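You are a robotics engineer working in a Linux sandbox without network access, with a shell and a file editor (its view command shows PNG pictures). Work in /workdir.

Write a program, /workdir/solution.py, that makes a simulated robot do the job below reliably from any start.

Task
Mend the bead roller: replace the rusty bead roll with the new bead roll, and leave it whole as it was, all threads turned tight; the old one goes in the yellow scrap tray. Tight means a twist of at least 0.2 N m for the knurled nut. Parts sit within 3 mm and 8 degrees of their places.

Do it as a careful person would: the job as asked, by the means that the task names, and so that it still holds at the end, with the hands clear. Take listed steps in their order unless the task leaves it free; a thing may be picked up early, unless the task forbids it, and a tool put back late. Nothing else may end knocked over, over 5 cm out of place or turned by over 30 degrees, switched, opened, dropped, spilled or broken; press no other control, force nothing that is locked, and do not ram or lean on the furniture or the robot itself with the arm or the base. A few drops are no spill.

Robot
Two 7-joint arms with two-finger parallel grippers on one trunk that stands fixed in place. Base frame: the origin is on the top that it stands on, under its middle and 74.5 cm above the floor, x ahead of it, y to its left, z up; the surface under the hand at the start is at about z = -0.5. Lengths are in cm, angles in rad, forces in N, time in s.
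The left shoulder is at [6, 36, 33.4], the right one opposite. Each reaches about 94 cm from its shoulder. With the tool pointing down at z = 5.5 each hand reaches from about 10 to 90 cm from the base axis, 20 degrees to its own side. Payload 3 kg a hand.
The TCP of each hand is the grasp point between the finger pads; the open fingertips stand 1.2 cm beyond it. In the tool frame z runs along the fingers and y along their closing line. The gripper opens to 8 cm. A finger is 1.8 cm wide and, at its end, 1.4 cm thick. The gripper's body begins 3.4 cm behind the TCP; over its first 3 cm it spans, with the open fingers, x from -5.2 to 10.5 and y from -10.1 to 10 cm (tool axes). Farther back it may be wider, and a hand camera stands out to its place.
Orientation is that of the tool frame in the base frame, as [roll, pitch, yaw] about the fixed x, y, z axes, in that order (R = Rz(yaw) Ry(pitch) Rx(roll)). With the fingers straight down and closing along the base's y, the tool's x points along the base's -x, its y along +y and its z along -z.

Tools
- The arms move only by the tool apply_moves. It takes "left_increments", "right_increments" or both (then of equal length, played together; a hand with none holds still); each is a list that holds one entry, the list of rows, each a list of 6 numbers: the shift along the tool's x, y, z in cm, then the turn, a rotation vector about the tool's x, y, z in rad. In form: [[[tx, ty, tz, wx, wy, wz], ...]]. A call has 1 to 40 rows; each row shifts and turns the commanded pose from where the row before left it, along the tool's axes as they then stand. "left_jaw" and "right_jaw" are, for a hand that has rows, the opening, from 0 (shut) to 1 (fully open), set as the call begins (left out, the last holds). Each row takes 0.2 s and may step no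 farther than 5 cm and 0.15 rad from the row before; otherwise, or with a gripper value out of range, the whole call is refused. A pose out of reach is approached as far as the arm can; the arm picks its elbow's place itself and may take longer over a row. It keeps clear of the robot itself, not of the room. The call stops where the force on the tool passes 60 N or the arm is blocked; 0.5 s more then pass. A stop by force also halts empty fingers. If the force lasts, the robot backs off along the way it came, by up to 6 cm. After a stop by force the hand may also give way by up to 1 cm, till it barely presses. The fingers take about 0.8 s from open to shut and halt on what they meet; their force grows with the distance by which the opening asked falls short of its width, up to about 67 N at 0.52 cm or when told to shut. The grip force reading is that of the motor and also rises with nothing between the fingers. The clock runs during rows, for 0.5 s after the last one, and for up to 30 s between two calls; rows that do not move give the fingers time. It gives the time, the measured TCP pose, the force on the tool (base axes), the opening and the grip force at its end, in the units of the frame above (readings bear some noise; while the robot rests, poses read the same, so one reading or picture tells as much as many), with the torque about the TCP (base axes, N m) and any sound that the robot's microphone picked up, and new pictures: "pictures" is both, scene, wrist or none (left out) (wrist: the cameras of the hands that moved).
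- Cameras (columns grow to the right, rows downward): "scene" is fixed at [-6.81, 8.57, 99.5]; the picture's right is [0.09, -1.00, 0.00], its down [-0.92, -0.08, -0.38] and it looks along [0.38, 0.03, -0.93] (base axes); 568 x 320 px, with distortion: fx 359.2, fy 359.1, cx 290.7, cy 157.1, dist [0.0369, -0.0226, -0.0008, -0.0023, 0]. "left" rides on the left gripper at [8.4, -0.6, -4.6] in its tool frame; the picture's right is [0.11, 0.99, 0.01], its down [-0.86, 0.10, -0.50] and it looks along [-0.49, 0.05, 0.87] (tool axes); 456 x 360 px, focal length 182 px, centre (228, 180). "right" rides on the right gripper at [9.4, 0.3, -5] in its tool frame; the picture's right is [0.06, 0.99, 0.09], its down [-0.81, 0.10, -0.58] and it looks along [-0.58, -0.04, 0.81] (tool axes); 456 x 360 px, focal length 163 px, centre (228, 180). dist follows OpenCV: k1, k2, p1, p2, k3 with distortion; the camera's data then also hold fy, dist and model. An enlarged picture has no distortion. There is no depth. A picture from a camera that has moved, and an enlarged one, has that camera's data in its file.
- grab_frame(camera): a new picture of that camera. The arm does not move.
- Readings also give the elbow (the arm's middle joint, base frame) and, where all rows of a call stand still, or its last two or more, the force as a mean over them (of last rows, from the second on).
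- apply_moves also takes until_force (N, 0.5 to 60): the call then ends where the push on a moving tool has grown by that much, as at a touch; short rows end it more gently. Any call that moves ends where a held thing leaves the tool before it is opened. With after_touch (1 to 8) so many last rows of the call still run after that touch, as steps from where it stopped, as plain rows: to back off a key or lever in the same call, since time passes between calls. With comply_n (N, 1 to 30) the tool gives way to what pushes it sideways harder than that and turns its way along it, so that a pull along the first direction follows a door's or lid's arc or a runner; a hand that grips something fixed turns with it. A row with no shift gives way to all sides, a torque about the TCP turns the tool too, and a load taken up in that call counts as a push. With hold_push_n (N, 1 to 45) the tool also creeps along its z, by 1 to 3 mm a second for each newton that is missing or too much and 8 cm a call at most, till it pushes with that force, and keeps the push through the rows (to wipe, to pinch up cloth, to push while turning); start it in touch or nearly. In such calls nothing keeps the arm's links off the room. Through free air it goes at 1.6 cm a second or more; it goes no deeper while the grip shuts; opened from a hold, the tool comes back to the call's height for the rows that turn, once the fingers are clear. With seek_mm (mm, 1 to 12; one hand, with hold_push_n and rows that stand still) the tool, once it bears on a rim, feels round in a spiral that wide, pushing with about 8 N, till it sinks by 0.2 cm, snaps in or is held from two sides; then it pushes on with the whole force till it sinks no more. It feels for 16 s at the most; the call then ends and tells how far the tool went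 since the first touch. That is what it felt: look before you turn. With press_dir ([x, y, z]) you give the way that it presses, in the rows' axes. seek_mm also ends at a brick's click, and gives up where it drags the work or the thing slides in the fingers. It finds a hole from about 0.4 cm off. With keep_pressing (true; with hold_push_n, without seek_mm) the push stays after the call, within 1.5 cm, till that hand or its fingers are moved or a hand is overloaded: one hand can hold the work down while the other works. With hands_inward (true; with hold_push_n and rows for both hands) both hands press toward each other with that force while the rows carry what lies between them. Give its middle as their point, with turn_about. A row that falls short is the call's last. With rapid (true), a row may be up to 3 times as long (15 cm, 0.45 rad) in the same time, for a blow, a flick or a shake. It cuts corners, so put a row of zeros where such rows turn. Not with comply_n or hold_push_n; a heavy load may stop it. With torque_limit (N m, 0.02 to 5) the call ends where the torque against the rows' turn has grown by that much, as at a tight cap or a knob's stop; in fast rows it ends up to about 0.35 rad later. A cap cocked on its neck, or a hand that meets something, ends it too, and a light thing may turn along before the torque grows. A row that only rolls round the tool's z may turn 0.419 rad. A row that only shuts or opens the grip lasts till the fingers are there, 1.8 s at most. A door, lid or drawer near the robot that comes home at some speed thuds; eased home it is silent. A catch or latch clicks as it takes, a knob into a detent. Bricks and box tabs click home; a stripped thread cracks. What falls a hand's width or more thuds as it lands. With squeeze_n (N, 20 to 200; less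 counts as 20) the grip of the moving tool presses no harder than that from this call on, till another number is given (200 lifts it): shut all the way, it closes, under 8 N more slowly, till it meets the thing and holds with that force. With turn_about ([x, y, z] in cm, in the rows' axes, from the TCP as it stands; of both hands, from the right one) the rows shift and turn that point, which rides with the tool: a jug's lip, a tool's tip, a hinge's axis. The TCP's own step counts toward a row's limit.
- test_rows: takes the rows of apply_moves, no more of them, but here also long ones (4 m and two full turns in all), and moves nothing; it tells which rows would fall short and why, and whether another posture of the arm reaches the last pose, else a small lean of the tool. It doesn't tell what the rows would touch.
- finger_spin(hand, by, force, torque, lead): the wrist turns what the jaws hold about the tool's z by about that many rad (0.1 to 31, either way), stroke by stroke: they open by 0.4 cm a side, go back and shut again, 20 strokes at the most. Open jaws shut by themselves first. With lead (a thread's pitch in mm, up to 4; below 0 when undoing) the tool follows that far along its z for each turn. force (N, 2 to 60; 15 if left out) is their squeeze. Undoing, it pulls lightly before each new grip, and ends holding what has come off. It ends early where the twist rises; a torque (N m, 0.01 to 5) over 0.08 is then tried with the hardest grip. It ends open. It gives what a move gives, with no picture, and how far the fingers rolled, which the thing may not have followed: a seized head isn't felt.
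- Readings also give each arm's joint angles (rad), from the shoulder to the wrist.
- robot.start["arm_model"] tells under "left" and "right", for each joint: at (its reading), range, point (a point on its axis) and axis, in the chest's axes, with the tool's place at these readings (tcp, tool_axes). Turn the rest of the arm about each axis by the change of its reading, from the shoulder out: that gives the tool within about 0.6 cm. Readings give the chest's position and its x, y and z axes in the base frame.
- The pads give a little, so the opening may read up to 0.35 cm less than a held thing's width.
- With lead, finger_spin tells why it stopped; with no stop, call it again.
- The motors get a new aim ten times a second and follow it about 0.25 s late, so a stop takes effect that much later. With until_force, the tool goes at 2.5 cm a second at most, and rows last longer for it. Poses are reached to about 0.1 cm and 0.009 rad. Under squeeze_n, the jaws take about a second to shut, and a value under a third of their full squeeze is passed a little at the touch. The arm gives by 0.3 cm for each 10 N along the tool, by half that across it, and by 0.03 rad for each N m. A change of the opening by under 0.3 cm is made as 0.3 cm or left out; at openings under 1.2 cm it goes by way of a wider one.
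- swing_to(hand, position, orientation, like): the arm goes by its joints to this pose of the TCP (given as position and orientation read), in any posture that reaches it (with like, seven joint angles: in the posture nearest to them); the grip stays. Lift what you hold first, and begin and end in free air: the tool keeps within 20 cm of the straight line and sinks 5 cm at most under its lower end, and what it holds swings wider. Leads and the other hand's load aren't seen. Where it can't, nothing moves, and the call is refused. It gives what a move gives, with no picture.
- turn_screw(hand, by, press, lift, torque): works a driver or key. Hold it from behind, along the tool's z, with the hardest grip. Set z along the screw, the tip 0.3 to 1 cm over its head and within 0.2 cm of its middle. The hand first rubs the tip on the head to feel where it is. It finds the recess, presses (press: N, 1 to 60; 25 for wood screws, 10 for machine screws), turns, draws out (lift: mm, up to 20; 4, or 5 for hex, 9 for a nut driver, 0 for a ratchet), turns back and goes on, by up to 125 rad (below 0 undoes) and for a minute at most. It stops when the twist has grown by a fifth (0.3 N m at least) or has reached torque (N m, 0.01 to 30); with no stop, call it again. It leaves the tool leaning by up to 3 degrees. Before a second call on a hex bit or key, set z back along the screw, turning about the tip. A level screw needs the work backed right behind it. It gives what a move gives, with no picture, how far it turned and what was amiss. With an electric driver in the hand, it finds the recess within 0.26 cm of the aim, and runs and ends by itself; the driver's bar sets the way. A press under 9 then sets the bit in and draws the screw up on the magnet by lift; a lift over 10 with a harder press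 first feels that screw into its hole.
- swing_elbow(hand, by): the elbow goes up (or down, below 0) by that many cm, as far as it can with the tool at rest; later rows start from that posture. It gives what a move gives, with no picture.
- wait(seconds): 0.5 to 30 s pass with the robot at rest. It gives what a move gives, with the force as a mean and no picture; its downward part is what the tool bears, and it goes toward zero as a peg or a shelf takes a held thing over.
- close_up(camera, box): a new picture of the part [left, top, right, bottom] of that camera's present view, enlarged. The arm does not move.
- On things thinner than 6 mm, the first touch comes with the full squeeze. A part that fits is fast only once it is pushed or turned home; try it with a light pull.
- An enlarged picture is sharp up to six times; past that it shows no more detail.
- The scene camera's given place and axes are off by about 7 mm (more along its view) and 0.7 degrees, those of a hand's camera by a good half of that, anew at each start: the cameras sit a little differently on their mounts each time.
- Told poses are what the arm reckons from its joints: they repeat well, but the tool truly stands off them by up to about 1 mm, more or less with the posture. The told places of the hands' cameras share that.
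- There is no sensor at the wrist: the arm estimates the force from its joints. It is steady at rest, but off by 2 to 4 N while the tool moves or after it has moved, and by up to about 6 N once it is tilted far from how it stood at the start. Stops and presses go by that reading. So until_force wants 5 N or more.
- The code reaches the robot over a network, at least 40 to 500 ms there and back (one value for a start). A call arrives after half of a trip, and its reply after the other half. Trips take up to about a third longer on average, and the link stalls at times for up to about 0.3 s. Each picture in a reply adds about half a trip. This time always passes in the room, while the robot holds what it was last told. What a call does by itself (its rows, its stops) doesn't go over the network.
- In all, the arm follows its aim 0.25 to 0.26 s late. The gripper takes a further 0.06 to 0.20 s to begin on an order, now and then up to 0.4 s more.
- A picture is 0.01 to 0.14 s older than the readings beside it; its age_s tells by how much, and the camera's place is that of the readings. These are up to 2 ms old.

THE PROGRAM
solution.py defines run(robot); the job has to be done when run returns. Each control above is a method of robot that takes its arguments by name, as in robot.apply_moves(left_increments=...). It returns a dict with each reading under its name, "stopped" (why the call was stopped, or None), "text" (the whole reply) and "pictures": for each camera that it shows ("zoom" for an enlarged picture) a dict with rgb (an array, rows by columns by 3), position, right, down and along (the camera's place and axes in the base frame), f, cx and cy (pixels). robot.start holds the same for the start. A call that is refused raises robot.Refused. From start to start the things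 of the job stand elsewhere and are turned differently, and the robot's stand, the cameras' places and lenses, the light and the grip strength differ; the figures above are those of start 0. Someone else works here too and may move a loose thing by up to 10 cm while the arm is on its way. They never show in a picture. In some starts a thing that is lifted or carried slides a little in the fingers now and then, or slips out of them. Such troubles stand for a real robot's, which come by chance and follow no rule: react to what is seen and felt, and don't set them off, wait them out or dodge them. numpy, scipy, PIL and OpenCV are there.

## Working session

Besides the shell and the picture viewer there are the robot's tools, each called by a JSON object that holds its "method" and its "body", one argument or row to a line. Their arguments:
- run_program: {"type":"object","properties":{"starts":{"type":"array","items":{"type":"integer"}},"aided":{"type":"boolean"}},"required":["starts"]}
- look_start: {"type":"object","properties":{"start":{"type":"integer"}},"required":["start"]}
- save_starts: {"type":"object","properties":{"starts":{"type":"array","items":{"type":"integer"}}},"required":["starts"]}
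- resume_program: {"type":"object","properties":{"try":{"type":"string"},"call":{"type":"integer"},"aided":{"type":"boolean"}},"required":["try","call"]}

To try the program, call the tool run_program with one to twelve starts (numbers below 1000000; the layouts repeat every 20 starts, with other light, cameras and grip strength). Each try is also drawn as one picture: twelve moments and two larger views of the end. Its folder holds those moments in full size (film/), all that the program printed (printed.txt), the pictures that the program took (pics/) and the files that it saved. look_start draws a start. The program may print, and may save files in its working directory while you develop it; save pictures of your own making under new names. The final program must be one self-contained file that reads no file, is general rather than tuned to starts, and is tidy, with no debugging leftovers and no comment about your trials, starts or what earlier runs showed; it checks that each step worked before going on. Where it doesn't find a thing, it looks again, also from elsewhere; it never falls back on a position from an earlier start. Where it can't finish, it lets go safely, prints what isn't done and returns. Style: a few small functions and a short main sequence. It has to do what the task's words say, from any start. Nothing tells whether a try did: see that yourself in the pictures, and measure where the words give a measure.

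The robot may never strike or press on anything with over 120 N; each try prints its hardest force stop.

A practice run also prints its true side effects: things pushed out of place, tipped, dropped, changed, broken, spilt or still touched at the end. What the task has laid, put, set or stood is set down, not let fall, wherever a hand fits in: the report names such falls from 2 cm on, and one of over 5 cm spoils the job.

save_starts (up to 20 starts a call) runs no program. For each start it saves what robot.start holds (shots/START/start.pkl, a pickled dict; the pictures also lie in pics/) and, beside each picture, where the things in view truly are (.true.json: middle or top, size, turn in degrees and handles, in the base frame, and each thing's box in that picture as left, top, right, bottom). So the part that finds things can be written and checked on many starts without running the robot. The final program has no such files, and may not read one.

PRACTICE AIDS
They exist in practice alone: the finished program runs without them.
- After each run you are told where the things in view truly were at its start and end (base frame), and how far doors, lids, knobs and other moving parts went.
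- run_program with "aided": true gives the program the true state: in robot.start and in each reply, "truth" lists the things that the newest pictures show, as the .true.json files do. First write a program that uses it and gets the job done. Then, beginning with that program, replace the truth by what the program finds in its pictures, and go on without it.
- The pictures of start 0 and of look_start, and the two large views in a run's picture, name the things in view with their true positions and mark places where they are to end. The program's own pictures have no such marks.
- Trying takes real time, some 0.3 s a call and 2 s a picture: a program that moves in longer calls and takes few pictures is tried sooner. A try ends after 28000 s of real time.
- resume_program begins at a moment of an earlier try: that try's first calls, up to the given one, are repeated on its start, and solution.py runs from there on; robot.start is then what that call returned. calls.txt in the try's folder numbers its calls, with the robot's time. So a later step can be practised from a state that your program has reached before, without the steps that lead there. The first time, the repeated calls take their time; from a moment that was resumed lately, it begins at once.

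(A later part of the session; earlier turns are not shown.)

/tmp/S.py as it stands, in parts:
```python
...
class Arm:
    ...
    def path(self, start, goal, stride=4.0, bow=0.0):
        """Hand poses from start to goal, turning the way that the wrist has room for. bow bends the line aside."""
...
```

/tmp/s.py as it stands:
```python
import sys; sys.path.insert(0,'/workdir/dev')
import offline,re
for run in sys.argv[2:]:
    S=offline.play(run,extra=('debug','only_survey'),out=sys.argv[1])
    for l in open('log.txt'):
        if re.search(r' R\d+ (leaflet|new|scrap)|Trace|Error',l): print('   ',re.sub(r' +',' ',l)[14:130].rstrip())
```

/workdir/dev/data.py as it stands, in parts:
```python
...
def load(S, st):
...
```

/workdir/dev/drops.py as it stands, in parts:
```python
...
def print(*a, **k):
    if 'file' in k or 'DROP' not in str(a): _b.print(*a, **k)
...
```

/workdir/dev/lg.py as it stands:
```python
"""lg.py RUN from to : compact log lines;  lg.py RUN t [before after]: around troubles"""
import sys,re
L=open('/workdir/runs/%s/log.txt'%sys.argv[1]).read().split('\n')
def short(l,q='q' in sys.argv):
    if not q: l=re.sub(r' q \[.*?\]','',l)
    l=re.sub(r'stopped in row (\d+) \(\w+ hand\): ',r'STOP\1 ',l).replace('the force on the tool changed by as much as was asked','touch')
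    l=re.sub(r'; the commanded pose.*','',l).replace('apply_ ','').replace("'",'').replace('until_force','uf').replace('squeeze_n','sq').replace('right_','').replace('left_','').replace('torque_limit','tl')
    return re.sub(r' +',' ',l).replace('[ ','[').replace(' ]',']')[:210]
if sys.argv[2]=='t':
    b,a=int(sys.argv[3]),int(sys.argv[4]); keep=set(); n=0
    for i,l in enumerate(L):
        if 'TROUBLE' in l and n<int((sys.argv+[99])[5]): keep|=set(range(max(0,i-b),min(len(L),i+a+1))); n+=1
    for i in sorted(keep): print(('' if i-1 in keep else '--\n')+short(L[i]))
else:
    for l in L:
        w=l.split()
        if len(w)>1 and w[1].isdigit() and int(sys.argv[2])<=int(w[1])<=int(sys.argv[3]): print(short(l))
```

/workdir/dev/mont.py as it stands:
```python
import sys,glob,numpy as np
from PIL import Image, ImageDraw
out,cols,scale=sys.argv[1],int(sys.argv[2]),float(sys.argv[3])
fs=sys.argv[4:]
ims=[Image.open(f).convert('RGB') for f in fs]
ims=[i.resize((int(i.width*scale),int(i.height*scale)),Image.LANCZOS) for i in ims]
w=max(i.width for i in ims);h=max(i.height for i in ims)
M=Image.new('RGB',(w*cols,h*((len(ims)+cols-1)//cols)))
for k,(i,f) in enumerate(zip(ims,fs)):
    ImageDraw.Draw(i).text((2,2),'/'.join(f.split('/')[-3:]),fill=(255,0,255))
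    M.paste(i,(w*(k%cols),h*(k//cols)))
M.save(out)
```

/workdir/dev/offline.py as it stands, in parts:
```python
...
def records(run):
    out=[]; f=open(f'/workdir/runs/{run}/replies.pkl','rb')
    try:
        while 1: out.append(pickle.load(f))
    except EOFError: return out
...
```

```bash
cd /workdir && python3 - <<'E'
import pickle
f=open('/workdir/runs/035_start82/replies.pkl','rb')
for n in range(192):
    k,kw,r=pickle.load(f)
    if n in (0,187,188): print(n,[ (t.get('centre'),t.get('size'),t.get('yaw')) for t in r.get('truth') or [] if 'leafl' in t['name']])
    if n in (186,189): print(r['right_position'],r['right_orientation'],r['right_joint angles'])
E
python3 dev/lg.py 036_start79 t 14 0 | tail -75 | cut -c1-200
```

```text
0 [([51.5, 12.4, 13.2], [42.0, 19.3, 26.5], -85.0)]
[51.85, -20.71, 6.16] [3.123, -0.796, -3.128] [0.752, 0.799, -0.571, 1.778, 0.517, 1.539, -0.103]
187 [([52.2, 12.9, 13.3], [42.0, 19.3, 26.5], -84.0)]
188 [([52.1, 12.9, 13.3], [42.0, 19.3, 26.5], -84.0)]
[52.6, -20.44, 6.14] [3.115, -0.794, -3.128] [0.737, 0.813, -0.56, 1.747, 0.522, 1.55, -0.098]
 640.0 265 !! TROUBLE the keeper cannot be set down there
 640.0 265 > put_on_mat right
 657.7 266 . r 7 {uf: 15} [38.47 -1.81 9.4] F [0.4 4.1 -2.] Mz -0.25 w 1.07 STOP7 touch
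 660.9 267 . r 6 {uf: 9} [38.87 -6.92 12.6] F [-2.6 3.9 -3.8] Mz -0.09 w 1.07 
 662.9 268 . r 6 [38.86 -7.03 33.98] F [-1.6 3.8 -2.6] Mz -0.08 w 1.07 
 664.2 269 . swing_ r 0 [38.83 -7. 33.95] F [-2.4 3.9 -3.4] Mz -0.02 w 1.07 
 664.2 269 !! TROUBLE the right arm has not got all the way
 664.2 269 > put_on_mat right
 679.9 270 . r 8 {uf: 15} [38.5 -1.94 8.98] F [0. 4.3 -2.7] Mz -0.13 w 1.07 STOP8 touch
 683.0 271 . r 6 {uf: 9} [38.86 -7.02 12.13] F [-0.2 3.1 -2.3] Mz -0.14 w 1.07 
 685.0 272 . r 6 [38.85 -7.08 34.13] F [-3. 3.9 -3.3] Mz -0.09 w 1.07 
 686.4 273 . swing_ r 0 [38.86 -7.1 34.05] F [-2.4 3.8 -2.6] Mz -0.11 w 1.07 
 686.4 273 !! TROUBLE the right arm has not got all the way
 686.4 273 > put_on_mat right
 702.0 274 . r 8 {uf: 15} [38.63 -1.77 8.8] F [0. 2. -2.9] Mz -0.22 w 1.07 STOP8 touch
 705.2 275 . r 6 {uf: 9} [39.04 -6.82 11.98] F [-0.6 3.7 -2.8] Mz -0.22 w 1.07 
 707.2 276 . r 6 [39.14 -6.92 34.09] F [-0.3 2.7 -1.8] Mz -0.27 w 1.07 
 708.8 277 . swing_ r 0 [39.16 -6.89 33.99] F [-1. 2.9 -1.3] Mz -0.12 w 1.07 
 708.8 277 !! TROUBLE the right arm has not got all the way
 708.8 277 > put_on_mat right
 724.7 278 . r 8 {uf: 15} [38.63 -1.74 8.24] F [-1.7 3.2 -2.7] Mz 0.1 w 1.07 STOP8 touch
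 727.9 279 . r 6 {uf: 9} [38.94 -6.83 11.52] F [-0.1 3.1 -2.] Mz -0.38 w 1.07 
 729.9 280 . r 6 [38.89 -6.93 34.06] F [-0.9 3.1 -2.5] Mz -0.12 w 1.07 
 730.9 281 . swing_ r 0 [38.93 -6.88 33.99] F [-1.1 3. -1.9] Mz -0.09 w 1.07 
 730.9 281 !! TROUBLE the right arm has not got all the way
--
 737.2 284 m095 keeper OK right sc [0.4 1.] d [-0.24 -0. 0.19] [0.001, -0.07, -0.001] ERR [-0.51 0.91 -0.19] yaw -10 tilt 102/96 0.1s
 737.2 284 m096 keeper OK right sc [0.47 1.] d [-0.36 -0. -0.1] [0.001, -0.041, -0.001] ERR [-0.48 0.87 -0.32] yaw -18 tilt 102/95 0.1s
 737.2 284 m097 keeper OK right sc [0.51 0.75] d [-0.11 -0. 0.07] [0.0, -0.197, -0.001] ERR [-0.78 1.44 -0.81] yaw 18 tilt 102/141 0.1s
 737.2 284 m098 keeper OK right sc [0.6 1.] d [-0.05 0. 0.32] [-0.001, -0.044, -0.001] ERR [-0.4 0.81 -0.92] yaw 17 tilt 102/132 0.1s
 737.2 284 m099 keeper NO right sc [0.26 1.] d [0. 0. 0.] [0.0, 0.0, 0.0] ERR [-0.57 0.92 0.37] yaw 54 tilt 102/84 0.1s
 737.2 284 m100 keeper OK right sc [0.42 1.] d [-0.4 -0.01 0.14] [0.003, 0.025, -0.0] ERR [-0.37 0.69 -0.2] yaw 49 tilt 102/82 0.1s
 737.2 284 m101 keeper OK right sc [0.52 0.75] d [-0.08 -0. 0.09] [0.001, -0.056, -0.002] ERR [-0.79 1.44 -0.79] yaw 18 tilt 102/141 0.1s
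 737.2 284 m102 keeper OK right sc [0.59 1.] d [0.08 0. 0.26] [-0.0, 0.088, -0.002] ERR [-0.42 0.83 -0.79] yaw 17 tilt 102/133 0.1s
 737.2 284 m103 keeper OK right sc [0.43 1.] d [0.29 0. -0.07] [-0.001, -0.003, 0.0] ERR [-0.56 0.85 0.85] yaw 36 tilt 102/75 0.1s
 737.2 284 m104 keeper OK right sc [0.3 1.] d [-0.23 -0. 0.15] [0.001, -0.01, -0.0] ERR [-0.35 0.61 0.1] yaw 37 tilt 102/76 0.1s
 743.6 285 . r 14 {uf: 9} [29.06 -10.5 4.73] F [-2.8 5.1 0.4] Mz -0.01 w 1.07 STOP13 touch
 743.6 285 > lower right
 744.9 286 . r 1 {uf: 6} [28.94 -10.41 5.89] F [-2.1 5.2 -4.5] Mz 0.03 w 1.07 
 744.9 286 = lower 3.8
 744.9 286 !! TROUBLE the keeper cannot be set down there
 744.9 286 > withdraw
 744.9 286 > put_on_mat right
 768.7 287 . r 11 {uf: 15} [34.71 -1.69 14.34] F [-3.4 4.3 -4.] Mz 0.04 w 1.07 STOP9 touch
 771.9 288 . r 6 {uf: 9} [35.52 -7. 17.08] F [-3.7 5.9 -4.] Mz -0.21 w 1.07 
 773.7 289 . r 5 [35.51 -7.04 33.99] F [-3. 3.7 -3.3] Mz -0.28 w 1.07 
 774.9 290 . swing_ r 0 [35.51 -7.03 34.01] F [-3.1 3.3 -3.5] Mz -0.26 w 1.07 
 774.9 290 !! TROUBLE the right arm has not got all the way
 774.9 290 > put_on_mat right
 793.8 291 . r 8 {uf: 15} [37.93 -1.29 12.34] F [-3.3 4.2 -0.8] Mz -0.11 w 1.07 STOP7 touch
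 797.0 292 . r 6 {uf: 9} [38.32 -6.53 15.3] F [-2. 5.6 -4.5] Mz -0.32 w 1.07 
 798.8 293 . r 5 [38.33 -6.67 34.11] F [-2.8 5.1 -3.2] Mz -0.09 w 1.07 
 800.2 294 . swing_ r 0 [38.31 -6.63 33.99] F [-2.7 5.4 -4.] Mz 0.0 w 1.07 
 800.2 294 !! TROUBLE the right arm has not got all the way
 800.2 294 > put_on_mat right
 815.1 295 . r 8 {uf: 15} [37.97 -1.39 12.38] F [-3.6 4.3 -2.2] Mz -0.01 w 1.07 STOP7 touch
 818.4 296 . r 6 {uf: 9} [38.32 -6.55 15.37] F [-2.2 6.2 -4.2] Mz -0.23 w 1.07 
 820.2 297 . r 5 [38.38 -6.7 34.04] F [-2.6 5. -3.5] Mz -0.32 w 1.07 
 821.2 298 . swing_ r 0 [38.39 -6.69 34.02] F [-3.1 5.5 -4.4] Mz -0.28 w 1.07 
 821.2 298 !! TROUBLE the right arm has not got all the way
 821.2 298 > put_on_mat right
 835.8 299 . r 8 {uf: 15} [37.9 -1.33 12.32] F [-2.5 5.6 -3.2] Mz -0.05 w 1.07 STOP7 touch
 839.0 300 . r 6 {uf: 9} [38.29 -6.54 15.36] F [-3.1 5. -4.9] Mz 0.07 w 1.07 
 840.9 301 . r 5 [38.37 -6.62 34.07] F [-1.9 4.1 -3.7] Mz -0.26 w 1.07 
 841.9 302 . swing_ r 0 [38.37 -6.62 33.98] F [-1.3 4.2 -3.7] Mz -0.29 w 1.07 
 841.9 302 !! TROUBLE the right arm has not got all the way
 841.9 302 > put_on_mat right
 856.2 303 . r 8 {uf: 15} [37.84 -1.3 12.32] F [-4.6 3.3 1.] Mz 0.01 w 1.07 STOP7 touch
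 859.4 304 . r 6 {uf: 9} [38.42 -6.51 15.29] F [-3. 5.5 -3.6] Mz -0.11 w 1.07 
 861.2 305 . r 5 [38.36 -6.55 34.09] F [-2.8 5.2 -4.1] Mz -0.2 w 1.07 
 862.2 306 . swing_ r 0 [38.35 -6.53 34.05] F [-2.9 5.1 -4.7] Mz -0.18 w 1.07 
 862.2 306 !! TROUBLE the right arm has not got all the way
 862.2 306 > put_on_mat right
 873.7 307 . r 8 {uf: 15} [37.99 -1.57 19.13] F [-2.5 5.2 -3.2] Mz 0.1 w 0.0 STOP5 the held thing left the tool
 873.7 307 !! TROUBLE the keeper slipped out of the fingers
```

```bash
cd /workdir && python3 dev/lg.py 036_start83 0 9999 | grep -v " \. [lr] \| \. swing" | awk '/DROP bri/{f=1} f' | grep -v "bead roller\|> lower\|> lift\|> reach" | head -44 | cut -c1-170
```

```text
 394.2 175 !! TROUBLE DROP bri
 394.2 175 > find bridge bar
 409.5 184 > inspect bridge bar
 427.2 196 R021 bridge bar OK 4 4 ERR [-0.09 0.02 0.04] yaw -0 tilt 13/12 1.4s [0.92 0.97] [0.92 0.97] [0.75 0.89]
 427.2 196 = inspect 1.0
 427.2 196 > turn_over bridge bar
 435.4 198 m022 scrap tray OK - sc [0.78 0.97] d [-0. -0.01 -0.03] [0.0, 0.0, 0.002] ERR [0. 0.26 -0.03] yaw 0 tilt 0/0 0.1s
 435.4 198 m023 bridge bar OK - sc [0.98 1.] d [-0. -0.01 -0.] [-0.001, 0.002, 0.001] ERR [-0.1 0.01 0.04] yaw -0 tilt 13/12 0.0s
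 438.2 200 m024 scrap tray OK - sc [0.67 0.98] d [0.04 0.02 -0.01] [0.0, 0.0, 0.0] ERR [0.04 0.28 -0.04] yaw 0 tilt 0/0 0.1s
 438.2 200 m025 bridge bar OK - sc [0.99 1.] d [0.04 0.01 -0.02] [-0.0, -0.003, -0.002] ERR [-0.06 0.02 0.02] yaw -0 tilt 13/12 0.0s
 444.1 203 > put_on_mat right
 447.0 205 m026 bridge bar OK right sc [0.9 1.] d [0.02 -0.02 0.07] [0.002, 0.004, 0.0] ERR [-0.03 0.03 -0.1] yaw 0 tilt 9/8 0.1s
 452.6 207 = lower -0.311
 454.7 209 m027 bridge bar OK - sc [0.81 0.99] d [-0.01 0. -0.07] [-0.001, 0.005, -0.018] ERR [-0.01 0.09 0.23] yaw -0 tilt 0/8 0.1s
 454.7 209 grip 69.4 right [53.92 -26.79 0.92] in part [0. 0. 1.4] lean 0.14 twist -0.79 strain 0.00 clear -0.08 0.0s
 454.7 209 > turn_over bridge bar
 456.5 211 m028 bridge bar OK - sc [0.87 1.] d [-0.01 -0.03 -0.03] [-0.001, 0.005, -0.0] ERR [-0.03 0.06 0.19] yaw -0 tilt 0/8 0.1s
 459.3 213 m029 bridge bar OK - sc [0.9 1.] d [-0.01 -0. -0.11] [-0.001, -0.024, 0.001] ERR [-0.03 0.06 0.09] yaw -0 tilt 0/8 0.1s
 465.4 216 > put_on_mat right
 466.5 218 m030 bridge bar OK right sc [0.82 1.] d [0.01 -0.01 0.06] [0.001, -0.012, 0.007] ERR [-0.07 0.02 0.07] yaw -0 tilt 1/7 0.1s
 472.0 220 = lower -0.296
 473.5 222 m031 bridge bar OK - sc [0.86 1.] d [-0. -0.02 -0.09] [-0.001, -0.008, 0.003] ERR [-0.02 0.06 0.16] yaw 0 tilt 0/8 0.1s
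 473.5 222 grip 110.6 right [53.92 -26.92 0.85] in part [0. 0. 1.4] lean 0.13 twist -0.76 strain 0.00 clear -0.14 0.0s
 473.5 222 > turn_over bridge bar
 474.9 224 m032 bridge bar OK - sc [0.96 1.] d [-0.02 -0.01 -0.08] [-0.001, -0.024, 0.001] ERR [-0.03 0.05 0.07] yaw 0 tilt 0/7 0.1s
 477.6 226 m033 bridge bar OK - sc [0.94 1.] d [0.01 0.01 -0.06] [-0.001, -0.002, -0.0] ERR [-0.02 0.06 0.01] yaw 0 tilt 0/7 0.1s
 483.5 229 > put_on_mat right
 484.6 231 m034 bridge bar OK right sc [0.86 1.] d [-0.03 -0.01 0.03] [0.0, 0.005, 0.004] ERR [-0.04 0.05 0.04] yaw 0 tilt 1/7 0.1s
 490.0 233 = lower -0.366
 491.6 235 m035 bridge bar OK - sc [0.95 1.] d [-0.06 -0.03 -0.08] [-0.001, -0.015, 0.002] ERR [-0.04 0.03 -0.] yaw 0 tilt 0/7 0.1s
 491.6 235 grip 234.5 right [53.93 -26.84 0.69] in part [0. 0. 1.4] lean 0.13 twist -0.76 strain 0.00 clear -0.27 0.0s
 491.6 235 > turn_over bridge bar
 494.7 237 m036 bridge bar OK - sc [0.99 1.] d [0.03 -0.01 -0.04] [-0.001, -0.005, 0.001] ERR [-0. 0.02 -0.05] yaw 0 tilt 0/7 0.1s
 497.4 239 m037 bridge bar OK - sc [0.98 1.] d [-0.01 -0. -0.05] [-0.002, 0.001, 0.0] ERR [-0.01 0.02 -0.09] yaw 0 tilt 0/7 0.1s
 503.5 242 > put_on_mat right
 504.7 244 m038 bridge bar OK right sc [0.96 1.] d [0.05 -0.01 0.01] [0.0, 0.017, -0.007] ERR [-0.07 -0.03 -0.03] yaw 0 tilt 0/8 0.1s
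 509.7 246 = lower -0.137
 511.2 248 m039 bridge bar OK - sc [0.95 1.] d [0.02 -0.01 -0.08] [-0.001, 0.002, -0.0] ERR [-0.05 -0. -0.01] yaw 0 tilt 0/8 0.1s
 511.2 248 grip 250.4 right [54.02 -26.88 0.68] in part [0. 0. 1.4] lean 0.13 twist -0.77 strain 0.00 clear -0.28 0.0s
 511.2 248 > turn_over bridge bar
 513.9 250 m040 bridge bar OK - sc [0.98 1.] d [0.05 -0.01 -0.04] [-0.001, -0.003, -0.0] ERR [0. -0.01 -0.05] yaw -0 tilt 0/7 0.1s
 516.5 252 m041 bridge bar OK - sc [0.96 1.] d [0. 0.03 -0.03] [-0.002, -0.001, 0.0] ERR [0. 0.02 -0.08] yaw -0 tilt 0/7 0.1s
 522.6 255 > put_on_mat right
 523.7 257 m042 bridge bar OK right sc [0.94 1.] d [0.06 -0.02 0.02] [0.001, 0.012, 0.0] ERR [-0.1 -0.01 -0.01] yaw 0 tilt 0/8 0.1sTraceback (most recent call last):
  File "/workdir/dev/lg.py", line 17, in <module>
    if len(w)>1 and w[1].isdigit() and int(sys.argv[2])<=int(w[1])<=int(sys.argv[3]): print(short(l))
                                                                                      ~~~~~^^^^^^^^^^
BrokenPipeError: [Errno 32] Broken pipe
```

```bash
cd /workdir && for s in 74 82; do python3 dev/lg.py 036_start$s 0 9999 2>/dev/null | awk '/DROP rus/{f=1} f' | grep "R[0-9][0-9][0-9] \|TROUBLE\|grip\|turn_over\|drag_out\|STOP\|tray" | head -16 | cut -c1-170; echo; done 2>/dev/null
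```

```text
 903.9 409 !! TROUBLE DROP rus
 935.2 430 R074 rusty roll OK 4 4 ERR [-0.03 0.07 -0.07] yaw 0 tilt 130/6 1.6s [0.79 0.98] [0.77 0.97] [0.31 0.78]
 935.2 430 grip 127.7 right [40.62 -13.88 2.25] in part [1.45 0. 0.23] lean 0.53 twist 0.55 strain 0.00 clear -0.15 8.8s
 935.2 430 > turn_over rusty roll
 935.2 430 > drag_out rusty roll
 973.4 437 . r 15 {uf: 6} [41.29 -12.59 5.11] F [-0.1 0.4 1.5] Mz -0.24 w 0.0 STOP10 touch
1011.4 460 R077 rusty roll OK 4 4 ERR [-0.03 -0.04 -0.04] yaw 1 tilt 124/4 1.5s [0.8 0.98] [0.8 0.98] [0.27 0.82]
1011.4 460 grip 1.7 right [33.45 -10.94 2.24] in part [-1.61 0. 0.28] lean 0.07 twist 0.55 strain 0.00 clear 0.55 0.0s
1011.4 460 grip 1.8 right [33.45 -10.94 2.24] in part [-1.61 0. 0.28] lean 0.07 twist 0.55 strain 0.00 clear 0.55 0.1s
1011.4 460 grip 1.8 right [33.45 -10.94 2.24] in part [-1.61 0. 0.28] lean 0.07 twist 0.55 strain 0.00 clear 0.55 0.0s
1017.5 462 m078 scrap tray NO - sc [0.13 0.56] d [0. 0. 0.] [0.0, 0.0, 0.0] ERR [6.29 -1.37 -0.01] yaw -3 tilt 0/0 0.1s
1017.5 462 m079 scrap tray NO - sc [0.11 0.58] d [0. 0. 0.] [0.0, 0.0, 0.0] ERR [6.29 -1.37 -0.01] yaw -3 tilt 0/0 0.1s
1017.5 462 > find scrap tray
1032.4 471 > inspect scrap tray
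1048.9 483 R080 scrap tray OK 4 4 ERR [-0.15 -0.17 -0.1] yaw 0 tilt 0/0 2.1s [0.7 1.] [0.7 1.] [0.41 0.71]
1048.9 483 !! TROUBLE the scrap tray was not where it had been

 996.3 482 !! TROUBLE DROP rus
1026.6 503 R104 rusty roll OK 4 4 ERR [0.08 0.03 0.05] yaw -0 tilt 91/4 1.3s [0.78 0.97] [0.77 0.97] [0.28 0.85]
1026.6 503 grip 39.5 right [24.12 -25.77 2.55] in part [2.54 -0. 0.23] lean 0.53 twist -0.29 strain 1.20 clear 0.05 3.0s
1026.6 503 > turn_over rusty roll
1043.6 508 m105 scrap tray OK - sc [0.68 0.97] d [0.01 -0.07 -0.01] [0.0, 0.0, -0.003] ERR [0.14 0.18 -0.01] yaw 0 tilt 0/0 0.1s
1046.3 510 m108 scrap tray OK - sc [0.53 1.] d [0.04 -0.02 -0.01] [0.0, 0.0, 0.0] ERR [0.18 0.16 -0.02] yaw 0 tilt 0/0 0.1s
1068.6 517 . r 13 {uf: 6} [61.61 -21.33 2.66] F [0.9 -0.4 0.2] Mz -0.1 w 2.18 STOP7 touch
1101.5 540 R134 rusty roll OK 4 4 ERR [0.04 0.06 0.05] yaw 0 tilt 98/5 1.5s [0.8 0.98] [0.8 0.98] [0.8 0.98]
1101.5 540 grip 1.7 right [56.51 -26.24 2.46] in part [-1.57 0. 0.28] lean 0.08 twist -0.19 strain 0.00 clear 1.07 0.0s
1101.5 540 grip 4.0 right [59.41 -23.5 2.63] in part [2.42 -0. 0.28] lean 0.13 twist -0.25 strain 0.00 clear 1.19 0.3s
1101.5 540 grip 4.0 right [59.41 -23.5 2.63] in part [2.42 -0. 0.28] lean 0.13 twist -0.25 strain 0.00 clear 1.19 0.3s
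1114.1 545 . r 8 {uf: 9} [59.6 -23.49 3.87] F [1.2 -0.5 -1.3] Mz -0.04 w 4.28 STOP6 touch
1115.1 546 !! TROUBLE the hand met something on its way to the rusty roll
1115.1 546 grip 1.7 right [56.48 -26.23 2.31] in part [-1.53 0. 0.28] lean 0.10 twist -0.20 strain 0.03 clear 0.89 0.0s
1115.1 546 grip 4.1 right [58.76 -24.02 2.55] in part [1.65 0.04 0.26] lean 0.24 twist -0.35 strain 0.00 clear 0.97 0.3s
1115.1 546 grip 4.1 right [58.76 -24.02 2.55] in part [1.65 0.04 0.26] lean 0.24 twist -0.35 strain 0.00 clear 0.97 0.3s
```

```bash
cd /workdir && python3 dev/lg.py 036_start81 0 9999 2>/dev/null | tail -60 | grep -v " \. [lr] " | cut -c1-150 | head -30; ls runs/036_start81/pics | tail -64 | grep png | tr '\n' ' '; cat dev/offline.py
```

```text
1389.8 515 R057 keeper NO 1 90 lost 22.0s [0.71 0.75] [0.72 0.67] [0.66 0.75]
1389.8 515 = inspect 0.0
1389.8 515 > inspect keeper
1427.7 527 R058 keeper NO 1 90 lost 22.9s [0.47 0.76] [0.42 0.75] [0.35 0.82]
1427.7 527 = inspect 0.0
1427.7 527 > inspect keeper
1466.5 539 R059 keeper NO 1 90 lost 22.1s [0.19 0.64] [0.18 0.62] [0.2 0.57]
1466.5 539 = inspect 0.0
1466.5 539 > inspect keeper
1504.5 551 R060 keeper NO 1 90 lost 19.0s [0.76 1.] [0.75 1.] [0.65 1.]
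1504.5 551 = inspect 0.0
1538.7 559 > inspect keeper
1554.8 571 R061 keeper NO 1 90 lost 23.0s [0.33 0.32] [0.29 0.34] [0.22 0.42]
1554.8 571 = inspect 0.0
1554.8 571 > inspect keeper
1593.9 583 R062 keeper NO 1 90 lost 22.5s [0.4 0.73] [0.35 0.83] [0.35 0.81]
1593.9 583 = inspect 0.0
1593.9 583 > inspect keeper
1632.3 595 R063 keeper NO 1 90 lost 21.0s [0.27 0.72] [0.23 0.64] [0.14 0.79]
1632.3 595 = inspect 0.0
1632.3 595 > inspect keeper
1669.4 607 R064 keeper NO 1 90 lost 22.2s [0.32 0.39] [0.23 0.5] [0.25 0.44]
1669.4 607 = inspect 0.0
1669.4 607 !! TROUBLE the keeper is nowhere to be seen
1669.4 607 Traceback (most recent call last):
614_left.png 615_zoom.png 617_left.png 618_zoom.png 620_left.png 621_zoom.png 623_left.png 624_zoom.png 626_left.png 627_zoom.png 630_left.png 631_zoom.png 633_left.png 634_zoom.png 636_left.png 637_zoom.png 639_left.png 640_zoom.png 642_left.png 643_zoom.png 645_left.png 646_zoom.png 648_left.png 649_zoom.png 651_left.png 652_zoom.png 654_left.png 655_zoom.png 657_left.png 658_zoom.png 660_left.png 661_zoom.png """offline.py RUN [upto]: run the present source on the recorded replies of a run (log in /workdir/runs/off/). As a module: play(run, upto) -> S"""
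import sys, os, glob, pickle, types, numpy as np
sys.path.insert(0,'/workdir/dev')
from PIL import Image
class End(BaseException): pass
def records(run):
    out=[]; f=open(f'/workdir/runs/{run}/replies.pkl','rb')
    try:
        while 1: out.append(pickle.load(f))
    except EOFError: return out
class Tape:
    class Refused(Exception): pass
    def __init__(s, run, upto=10**9):
        s.recs=records(run); s.dir=f'/workdir/runs/{run}/pics/'; s.upto=upto; s.n=0; s.calls=0
        s.pics=[p for p in sorted(glob.glob(s.dir+'*.png'), key=lambda p:int(os.path.basename(p).split('_')[0])) if not os.path.basename(p).startswith('000_')]
        s.start=s.recs[0][2]
        for c,p in s.start['pictures'].items(): p['rgb']=np.array(Image.open(s.dir+f'000_{c}.png').convert('RGB'))
    def __getattr__(s,k):
        def g(**kw):
            s.n+=1
            if s.calls>=s.upto or s.n>=len(s.recs): raise End('end')
            k0,kw0,r=s.recs[s.n]
            if k0!=k: raise End('differs at call %d: %s, was %s'%(s.calls+1,k,k0))
            if 'refused' in r: raise s.Refused(r['refused'])
            s.calls+=1; r=dict(r); r['pictures']={c:dict(p,rgb=np.array(Image.open(s.pics.pop(0)).convert('RGB'))) for c,p in r['pictures'].items()}
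            return r
        return g
def module(extra=('debug',), out='off'):
    d='/workdir/runs/'+out; os.makedirs(d,exist_ok=True); os.chdir(d)
    for f in glob.glob('m*.jpg'): os.remove(f)
    S=types.ModuleType('S')
    for f in sorted(glob.glob('/workdir/dev/%s/*.py'%os.environ.get('SRC','src')))+['/workdir/dev/%s.py'%e for e in extra]: exec(compile(open(f).read(),f,'exec'),S.__dict__)
    S.VIEWS=[]; init=S.View.__init__
    def i(self,*a): init(self,*a); self.call=S._D['calls']; S.VIEWS.append(self); del S.VIEWS[:-40]
    S.View.__init__=i
    return S
def play(run, upto=10**9, extra=('debug',), out='off'):
    S=module(extra,out)
    try: S.run(Tape(run,upto))
    except End as e: print(run, e)
    S.scene=S._D['scene']; return S
if __name__=='__main__': play(sys.argv[1], int((sys.argv+[10**9])[2]), ('debug',*sys.argv[3:]))
```

```bash
cd /workdir && python3 dev/lg.py 036_start81 0 9999 2>/dev/null | grep -n "DROP\|R0[3-9]" | tail -28 | cut -c1-120 | head -12; python3 - <<'E'
import sys; sys.path.insert(0,'/workdir/dev')
from offline import records
R=records('036_start81')
for n in range(len(R)-1,0,-60):
    for m in range(n,n-5,-1):
        t=R[m][2].get('truth')
        if t: print(m,[(x['name'][:9],x.get('centre'),x.get('tilt')) for x in t if 'keeper' in x['name'] or x['name']=='scrap tray']); break
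E
```

```text
217: 434.1 198 R030 bridge bar OK 4 4 ERR [0.03 -0.07 0.02] yaw 0 tilt 0/1 1.4s [0.99 1.] [0.99 1.] [0.77 0.95]
246: 482.0 228 R035 keeper OK 1 90 ERR [0.01 -0.08 -0.02] yaw 1 tilt 0/1 28.9s [0.81 0.98] [0.81 0.98] [0.81 0.96]
264: 529.4 239 !! TROUBLE DROP kee
277: 565.7 261 R040 keeper NO 1 90 lost 22.2s [0.67 0.9] [0.69 0.8] [0.78 0.57]
284: 603.7 273 R041 keeper NO 1 90 lost 28.1s [0.21 0.76] [0.23 0.55] [0.3 0.36]
291: 647.9 285 R042 keeper NO 1 90 lost 31.0s [0.45 0.81] [0.39 0.8] [0.37 0.84]
299: 698.3 298 R043 keeper NO 1 90 lost 29.6s [0.19 0.11] [0.18 0.11] [0.22 0.01]
311: 764.8 319 R044 keeper NO 1 90 lost 21.2s [0.73 0.91] [0.65 0.92] [0.66 0.86]
318: 802.3 331 R045 keeper NO 1 90 lost 29.1s [0.23 0.69] [0.26 0.44] [0.24 0.45]
326: 853.6 344 R046 keeper NO 1 90 lost 7.2s [0.35 1.] [0.35 1.] [0.35 1.]
334: 881.5 357 R047 keeper NO 1 90 lost 28.5s [0.42 0.82] [0.41 0.83] [0.39 0.87]
347: 948.2 379 R048 keeper NO 1 90 lost 23.9s [0.83 0.72] [0.7 1.] [0.74 0.75]
607 [('bearing k', [25.2, 15.0, 8.0], 0), ('bearing k', [21.9, -15.8, 1.3], 90)]
547 [('bearing k', [25.2, 15.0, 8.0], 0), ('bearing k', [21.9, -15.8, 1.3], 90)]
487 [('bearing k', [25.2, 15.0, 8.0], 0), ('bearing k', [21.9, -15.8, 1.3], 90)]
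427 [('bearing k', [21.9, -15.8, 1.3], 90)]
367 [('bearing k', [21.9, -15.8, 1.3], 90)]
307 [('bearing k', [25.2, 15.0, 8.0], 0), ('bearing k', [21.9, -15.8, 1.3], 90)]
247 [('bearing k', [25.2, 15.0, 8.0], 0), ('bearing k', [21.9, -15.8, 1.3], 90), ('scrap tra', [22.8, -15.6, 1.4], 0)]
187 [('bearing k', [25.2, 15.0, 8.0], 0), ('bearing k', [19.7, 6.8, 8.0], 0), ('scrap tra', [22.3, -15.7, 1.4], 0)]
127 [('bearing k', [25.2, 15.0, 8.0], 0), ('scrap tra', [22.3, -15.7, 1.4], 0)]
67 [('bearing k', [25.3, 15.0, 8.0], 0), ('bearing k', [19.7, 6.8, 8.0], 0), ('scrap tra', [22.3, -15.7, 1.4], 0)]
7 [('bearing k', [19.7, 6.9, 8.0], 0), ('scrap tra', [22.3, -15.7, 1.4], 0)]
```

```bash
cd /workdir && python3 dev/lg.py 036_start81 239 345 2>/dev/null | grep "> find\|> inspect\| \. " | awk '{print $2,$3,$4,$8,$9,$10}' | tr '\n' ';' | cut -c1-1500; ls runs/036_start81/pics | grep png | awk -F_ '$1>=240 && $1<=345' | grep -v zoom | tr '\n' ' '
```

```text
239 . r [33.16 -14.81 9.68];239 > find   ;240 . r 23.92] F [0.5;241 . r [33.48 -2.74 30.5];243 . r [33.14 -14.81 28.05];245 . r [33.18 -14.82 30.49];247 . r [33.17 -14.79 27.98];248 > inspect   ;249 . r 37.94] F [0.2;250 . l [39.29 42.83 11.37];253 . l [40.01 46. 11.37];256 . l [40.04 42.04 11.27];259 . l [39.97 46. 11.29];261 > inspect   ;262 . l [41.43 45.02 11.46];265 . l [37.91 48. 11.3];268 . l [38.03 44.03 11.33];271 . l [38.04 44.03 11.27];273 > inspect   ;274 . l [40.46 43.87 10.3];277 . l [36.98 46.9 10.17];280 . l [37.01 47.08 10.14];283 . l [37.04 47.08 10.3];285 > inspect   ;286 . l 35.1] F [-0.6;287 . r [33.79 23.71 29.27];290 . r [32.03 16.01 21.43];293 . r [32.04 15.99 29.43];296 . r [32.09 15.98 29.39];299 . r [32.51 12.9 28.12];301 . r [33.93 5.02 27.92];303 . r [30.09 5.02 27.97];305 . r [29.97 5.05 27.91];306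 > inspect   ;307 . r 37.98] F [1.;308 . l [39.33 42.69 11.24];311 . l [39.99 45.99 11.36];314 . l [39.95 42.06 11.31];317 . l [40.03 45.96 11.36];319 > inspect   ;320 . l [41.48 45.02 11.35];323 . l [38.01 48.02 11.33];326 . l [38.04 44.02 11.38];329 . l [37.97 43.99 11.33];331 > inspect   ;332 . l 35.1] F [0.6;333 . r [47.2 10.1 33.2];336 . r [39.06 2.03 10.17];339 . r [46.94 2.06 33.17];342 . r [47.02 1.97 33.16];344 > inspect   ;345 . r 38.06] F [0.2;
244_right.png 246_right.png 248_right.png 251_right.png 253_right.png 256_right.png 259_right.png 262_right.png 266_right.png 269_right.png 278_right.png 280_right.png 282_right.png 285_right.png 288_left.png 291_left.png 294_left.png 297_left.png 301_left.png 304_left.png 307_left.png 310_left.png 314_left.png 317_left.png 320_left.png 323_left.png 328_right.png 331_right.png 334_right.png 337_right.png 341_right.png 343_right.png 345_right.png 
```

```bash
cd /workdir && P=runs/036_start81/pics; python3 dev/mont.py /tmp/a.png 3 1 $P/278_right.png $P/280_right.png $P/282_right.png $P/285_right.png $P/288_left.png $P/291_left.png
```

```text
(no output)
```

View /tmp/a.png

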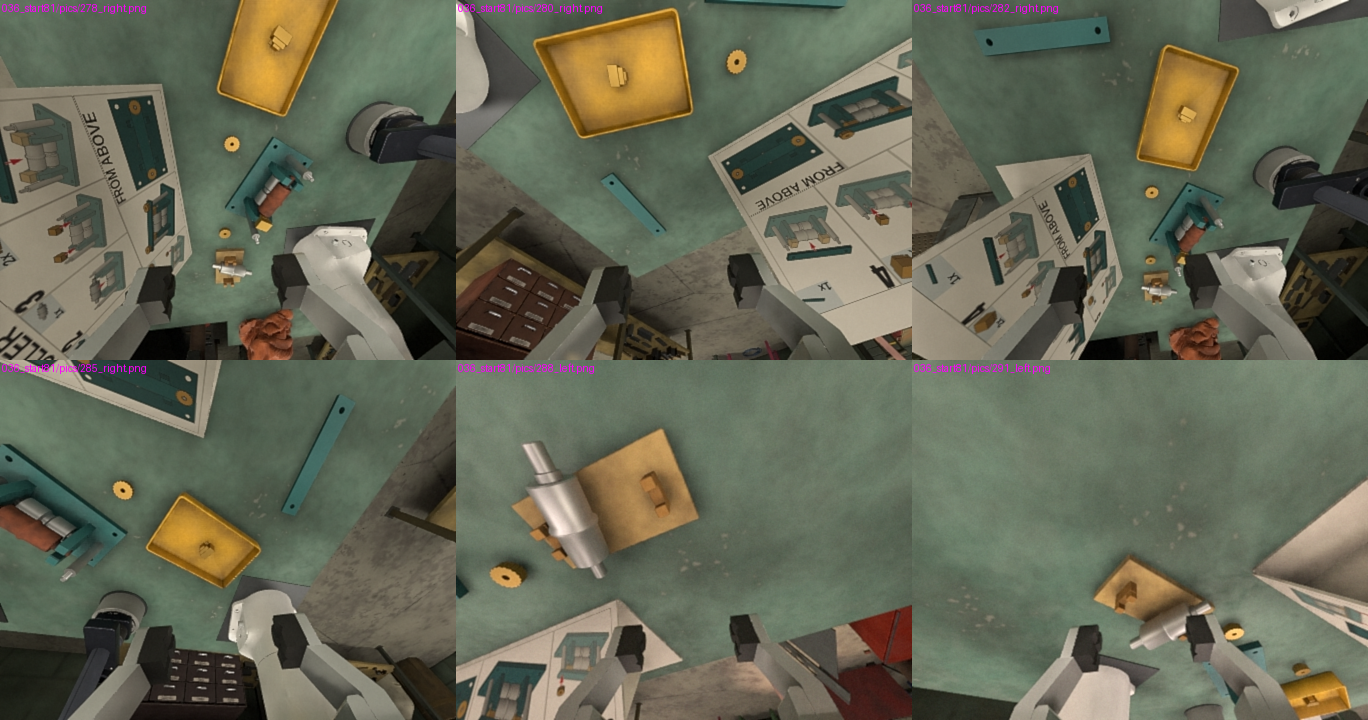

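```bash
cd /workdir && cat dev/state.py; python3 - <<'E'
import sys; sys.path.insert(0,'/workdir/dev')
from offline import records
R=records('036_start81'); last=None
for n,r in enumerate(R):
    for x in r[2].get('truth') or []:
        if x['name']=='new bead roll':
            s=(x['centre'],x['yaw'])
            if s!=last: print(n,s,r[2].get('left_position')); last=s
E
```

```text
"""scene after the survey of a run, with a kinematic robot; helpers to pose parts by hand"""
import sys; sys.path.insert(0,'/workdir/dev')
import dry, numpy as np, time
def start(run,out='off'):
    S,scene,parts,kin=dry.setup(run,out)
    def pick(scene,part,cost,arm,grip):
        h=part.pose@grip; print(' pick %.1f'%cost,arm.name,'pitch %.2f'%np.arcsin(h[2,0]),'yaw %.0f'%np.degrees(S.heading(h)),'clear %.2f'%scene.clearance(S.apply(h,S.hand_points(part.width+S.SLACK)),[part]),'strain %.1f'%arm.strain(h),end='')
        return pick0(scene,part,cost,arm,grip)
    pick0=S.pick_up; S.pick_up=pick
    def go(part,xy,turn,yaw=0,z=None):
        part.put(S.level((*xy,scene.height if z is None else z),yaw)@part.resting(S.pose(turn=turn))); t=time.process_time(); print(part.name,xy,np.round(turn,1),end='')
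        try: S.turn_over(scene,part); print(' -> tilt %.0f'%np.degrees(S.tilt(part.pose)),'gap %.2f'%(S.apply(part.pose,part.points)[:,2].min()-scene.height),S.place(part.pose)[:2].round(),'%.0fs'%(time.process_time()-t))
        except S.Trouble as e: print(' ',e)
        part.put(None)
    lower=S.lower.__closure__[0].cell_contents; S.lower=lambda arm,hand,beyond=0: lower(arm,hand,min(0,beyond))
    return S,scene,parts,go
0 ([32.1, 36.6, 2.8], 157.0) [43.62, 33.21, 38.76]
```

```bash
cd /workdir && python3 - <<'E'
import sys; sys.path.insert(0,'/workdir/dev')
from offline import records
R=records('036_start81'); last=None
for n in (0,10,251,252,254):
    print(n,R[n][0],[(x['name'],x.get('centre'),x.get('yaw'),x.get('tilt')) for x in R[n][2].get('truth') or [] if 'new' in x['name'] or 'rest' in x['name']])
E
ls runs/036_start81/pics | head -24 | grep png | tr '\n' ' '; P=runs/036_start81/pics; python3 dev/mont.py /tmp/a.png 3 1 $P/000_left.png $P/294_left.png $P/297_left.png
```

```text
0 start [('new bead roll', [32.1, 36.6, 2.8], 157.0, 12), ('roll rest', [32.9, 38.7, 1.6], -96.0, 0)]
10 close_up [('new bead roll', [32.1, 36.6, 2.8], 157.0, 12), ('roll rest', [32.9, 38.7, 1.6], -96.0, 0)]
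251 grab_frame [('new bead roll', [32.1, 36.6, 2.8], 157.0, 12), ('roll rest', [32.9, 38.7, 1.6], -96.0, 0)]
252 close_up [('new bead roll', [32.1, 36.6, 2.8], 157.0, 12), ('roll rest', [32.9, 38.7, 1.6], -96.0, 0)]
254 grab_frame [('new bead roll', [32.1, 36.6, 2.8], 157.0, 12), ('roll rest', [32.9, 38.7, 1.6], -96.0, 0)]
000_left.png 000_right.png 000_scene.png 003_right.png 004_zoom.png 007_left.png 008_zoom.png 010_left.png 011_zoom.png 014_right.png 015_zoom.png 018_right.png 
```

View /tmp/a.png

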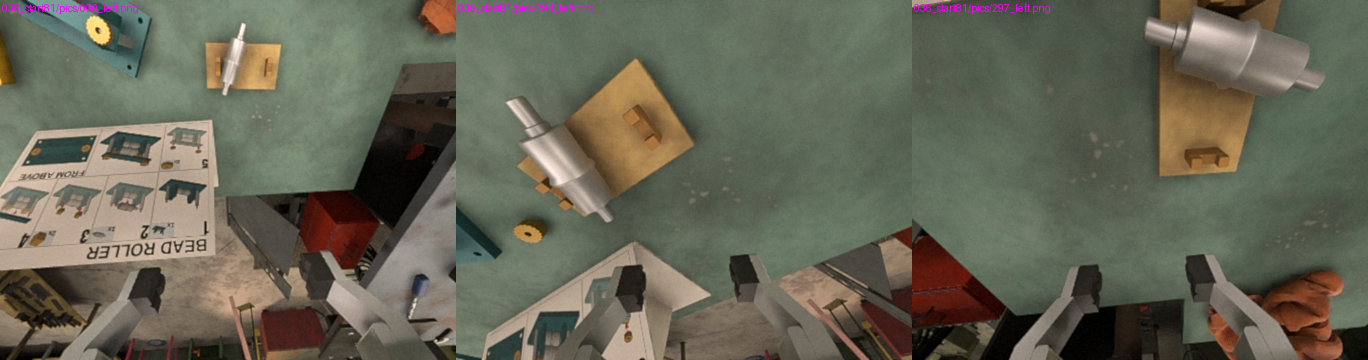

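```bash
cd /workdir && cat dev/dry.py | head -70
```

```text
"""dry.py OUT RUN...: survey from the tape, then a purely kinematic robot (no vision) to smoke-test the planning"""
import sys; sys.path.insert(0,'/workdir/dev')
import offline, numpy as np, re, types
from scipy.spatial.transform import Rotation
class Kin:
    class Refused(Exception): pass
    def __init__(s,S,scene):
        s.S=S; s.scene=scene; s.start={}; s.T={a.name:a.pose.copy() for a in scene.arms}; s.w={a.name:a.opening for a in scene.arms}; s.t=0; s.worst=[]
    def apply_moves(s,**kw):
        S=s.S; h='left' if 'left_increments' in kw else 'right'; arm=s.scene.arms[h=='left']; stopped=None
        if h+'_jaw' in kw: s.w[h]=8*kw[h+'_jaw'] or 2.8
        for r in kw[h+'_increments'][0]:
            assert all(isinstance(v,(int,float)) for v in r), r
            assert S.norm(r[:3])<=5 and (S.norm(r[3:])<=0.15 or S.norm(r[3:5])==0 and abs(r[5])<=.4191), r
            s.T[h]=s.T[h]@S.pose(r[:3],r[3:]); s.t+=.2
            if 'until_force' not in kw and S.norm(r[:3])>2.1:
                s.worst.append((round(float(s.scene.clearance(S.apply(s.T[h],S.hand_points(s.w[h],arm.load)),[arm.load])),2),round(float(arm.strain(s.T[h])),2),S._D['calls']))
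        out=dict(clock=s.t,stopped=stopped,text='')
        for n,T in s.T.items(): out.update({n+'_position':T[:3,3].copy(),n+'_orientation':Rotation.from_matrix(T[:3,:3]).as_euler('xyz'),n+'_gripper_width':s.w[n],n+'_joint angles':[0]*7,n+'_elbow':[0,0,60],n+'_ft_force':[0]*3,n+'_moment':[0]*3})
        return out
def setup(run,out):
    S=offline.module(out=out); tape=offline.Tape(run); scene=S.Scene(S._Robot(tape)); travel=S.travel
    def taped(scene,arm,goal,**k):
        while tape.recs[tape.n+1][0]=='apply_moves': arm.play([S.STILL])
    S.travel=taped; parts=S.survey(scene); S.travel=travel
    lower=S.lower; S.lower=lambda arm,hand,beyond=0: lower(arm,hand,0)
    kin=Kin(S,scene)
    for a in scene.arms: a.robot=S._Robot(kin)
    S.Arm.look=lambda self,points=None: types.SimpleNamespace(arm=self)
    S.Scene.measure=lambda *a,**k: 1.3
    S.holds_fast=lambda arm: bool(arm.load) or arm.pose[2,3]>(scene.seat(parts[0][0])@parts[0][0].grips[0])[2,3]+.7
    S.twist_home=lambda *a: True
    S.survey=lambda scene: parts
    return S,scene,parts,kin
if __name__=='__main__':
    for run in sys.argv[2:]:
        try: S,scene,parts,kin=setup(run,sys.argv[1])
        except offline.End as e: print(run,e); continue
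        spots=[]; f=S.put_on_mat
        def p(scene,arm,**k):
            part=arm.load; f(scene,arm,**k); spots.append('%s%s'%(part.name[:3],S.place(part.pose)[:2].round().astype(int)))
        S.put_on_mat=p
        S.mend(scene,[]); S.withdraw(scene)
        g=re.findall(r'grip (\S+) (\w).*\n.*reach_for',open('log.txt').read())
        print(run,' '.join(a+b for a,b in g),'|',*spots,'| clear',min(kin.worst),'strain',max(kin.worst,key=lambda w:w[1]))
```

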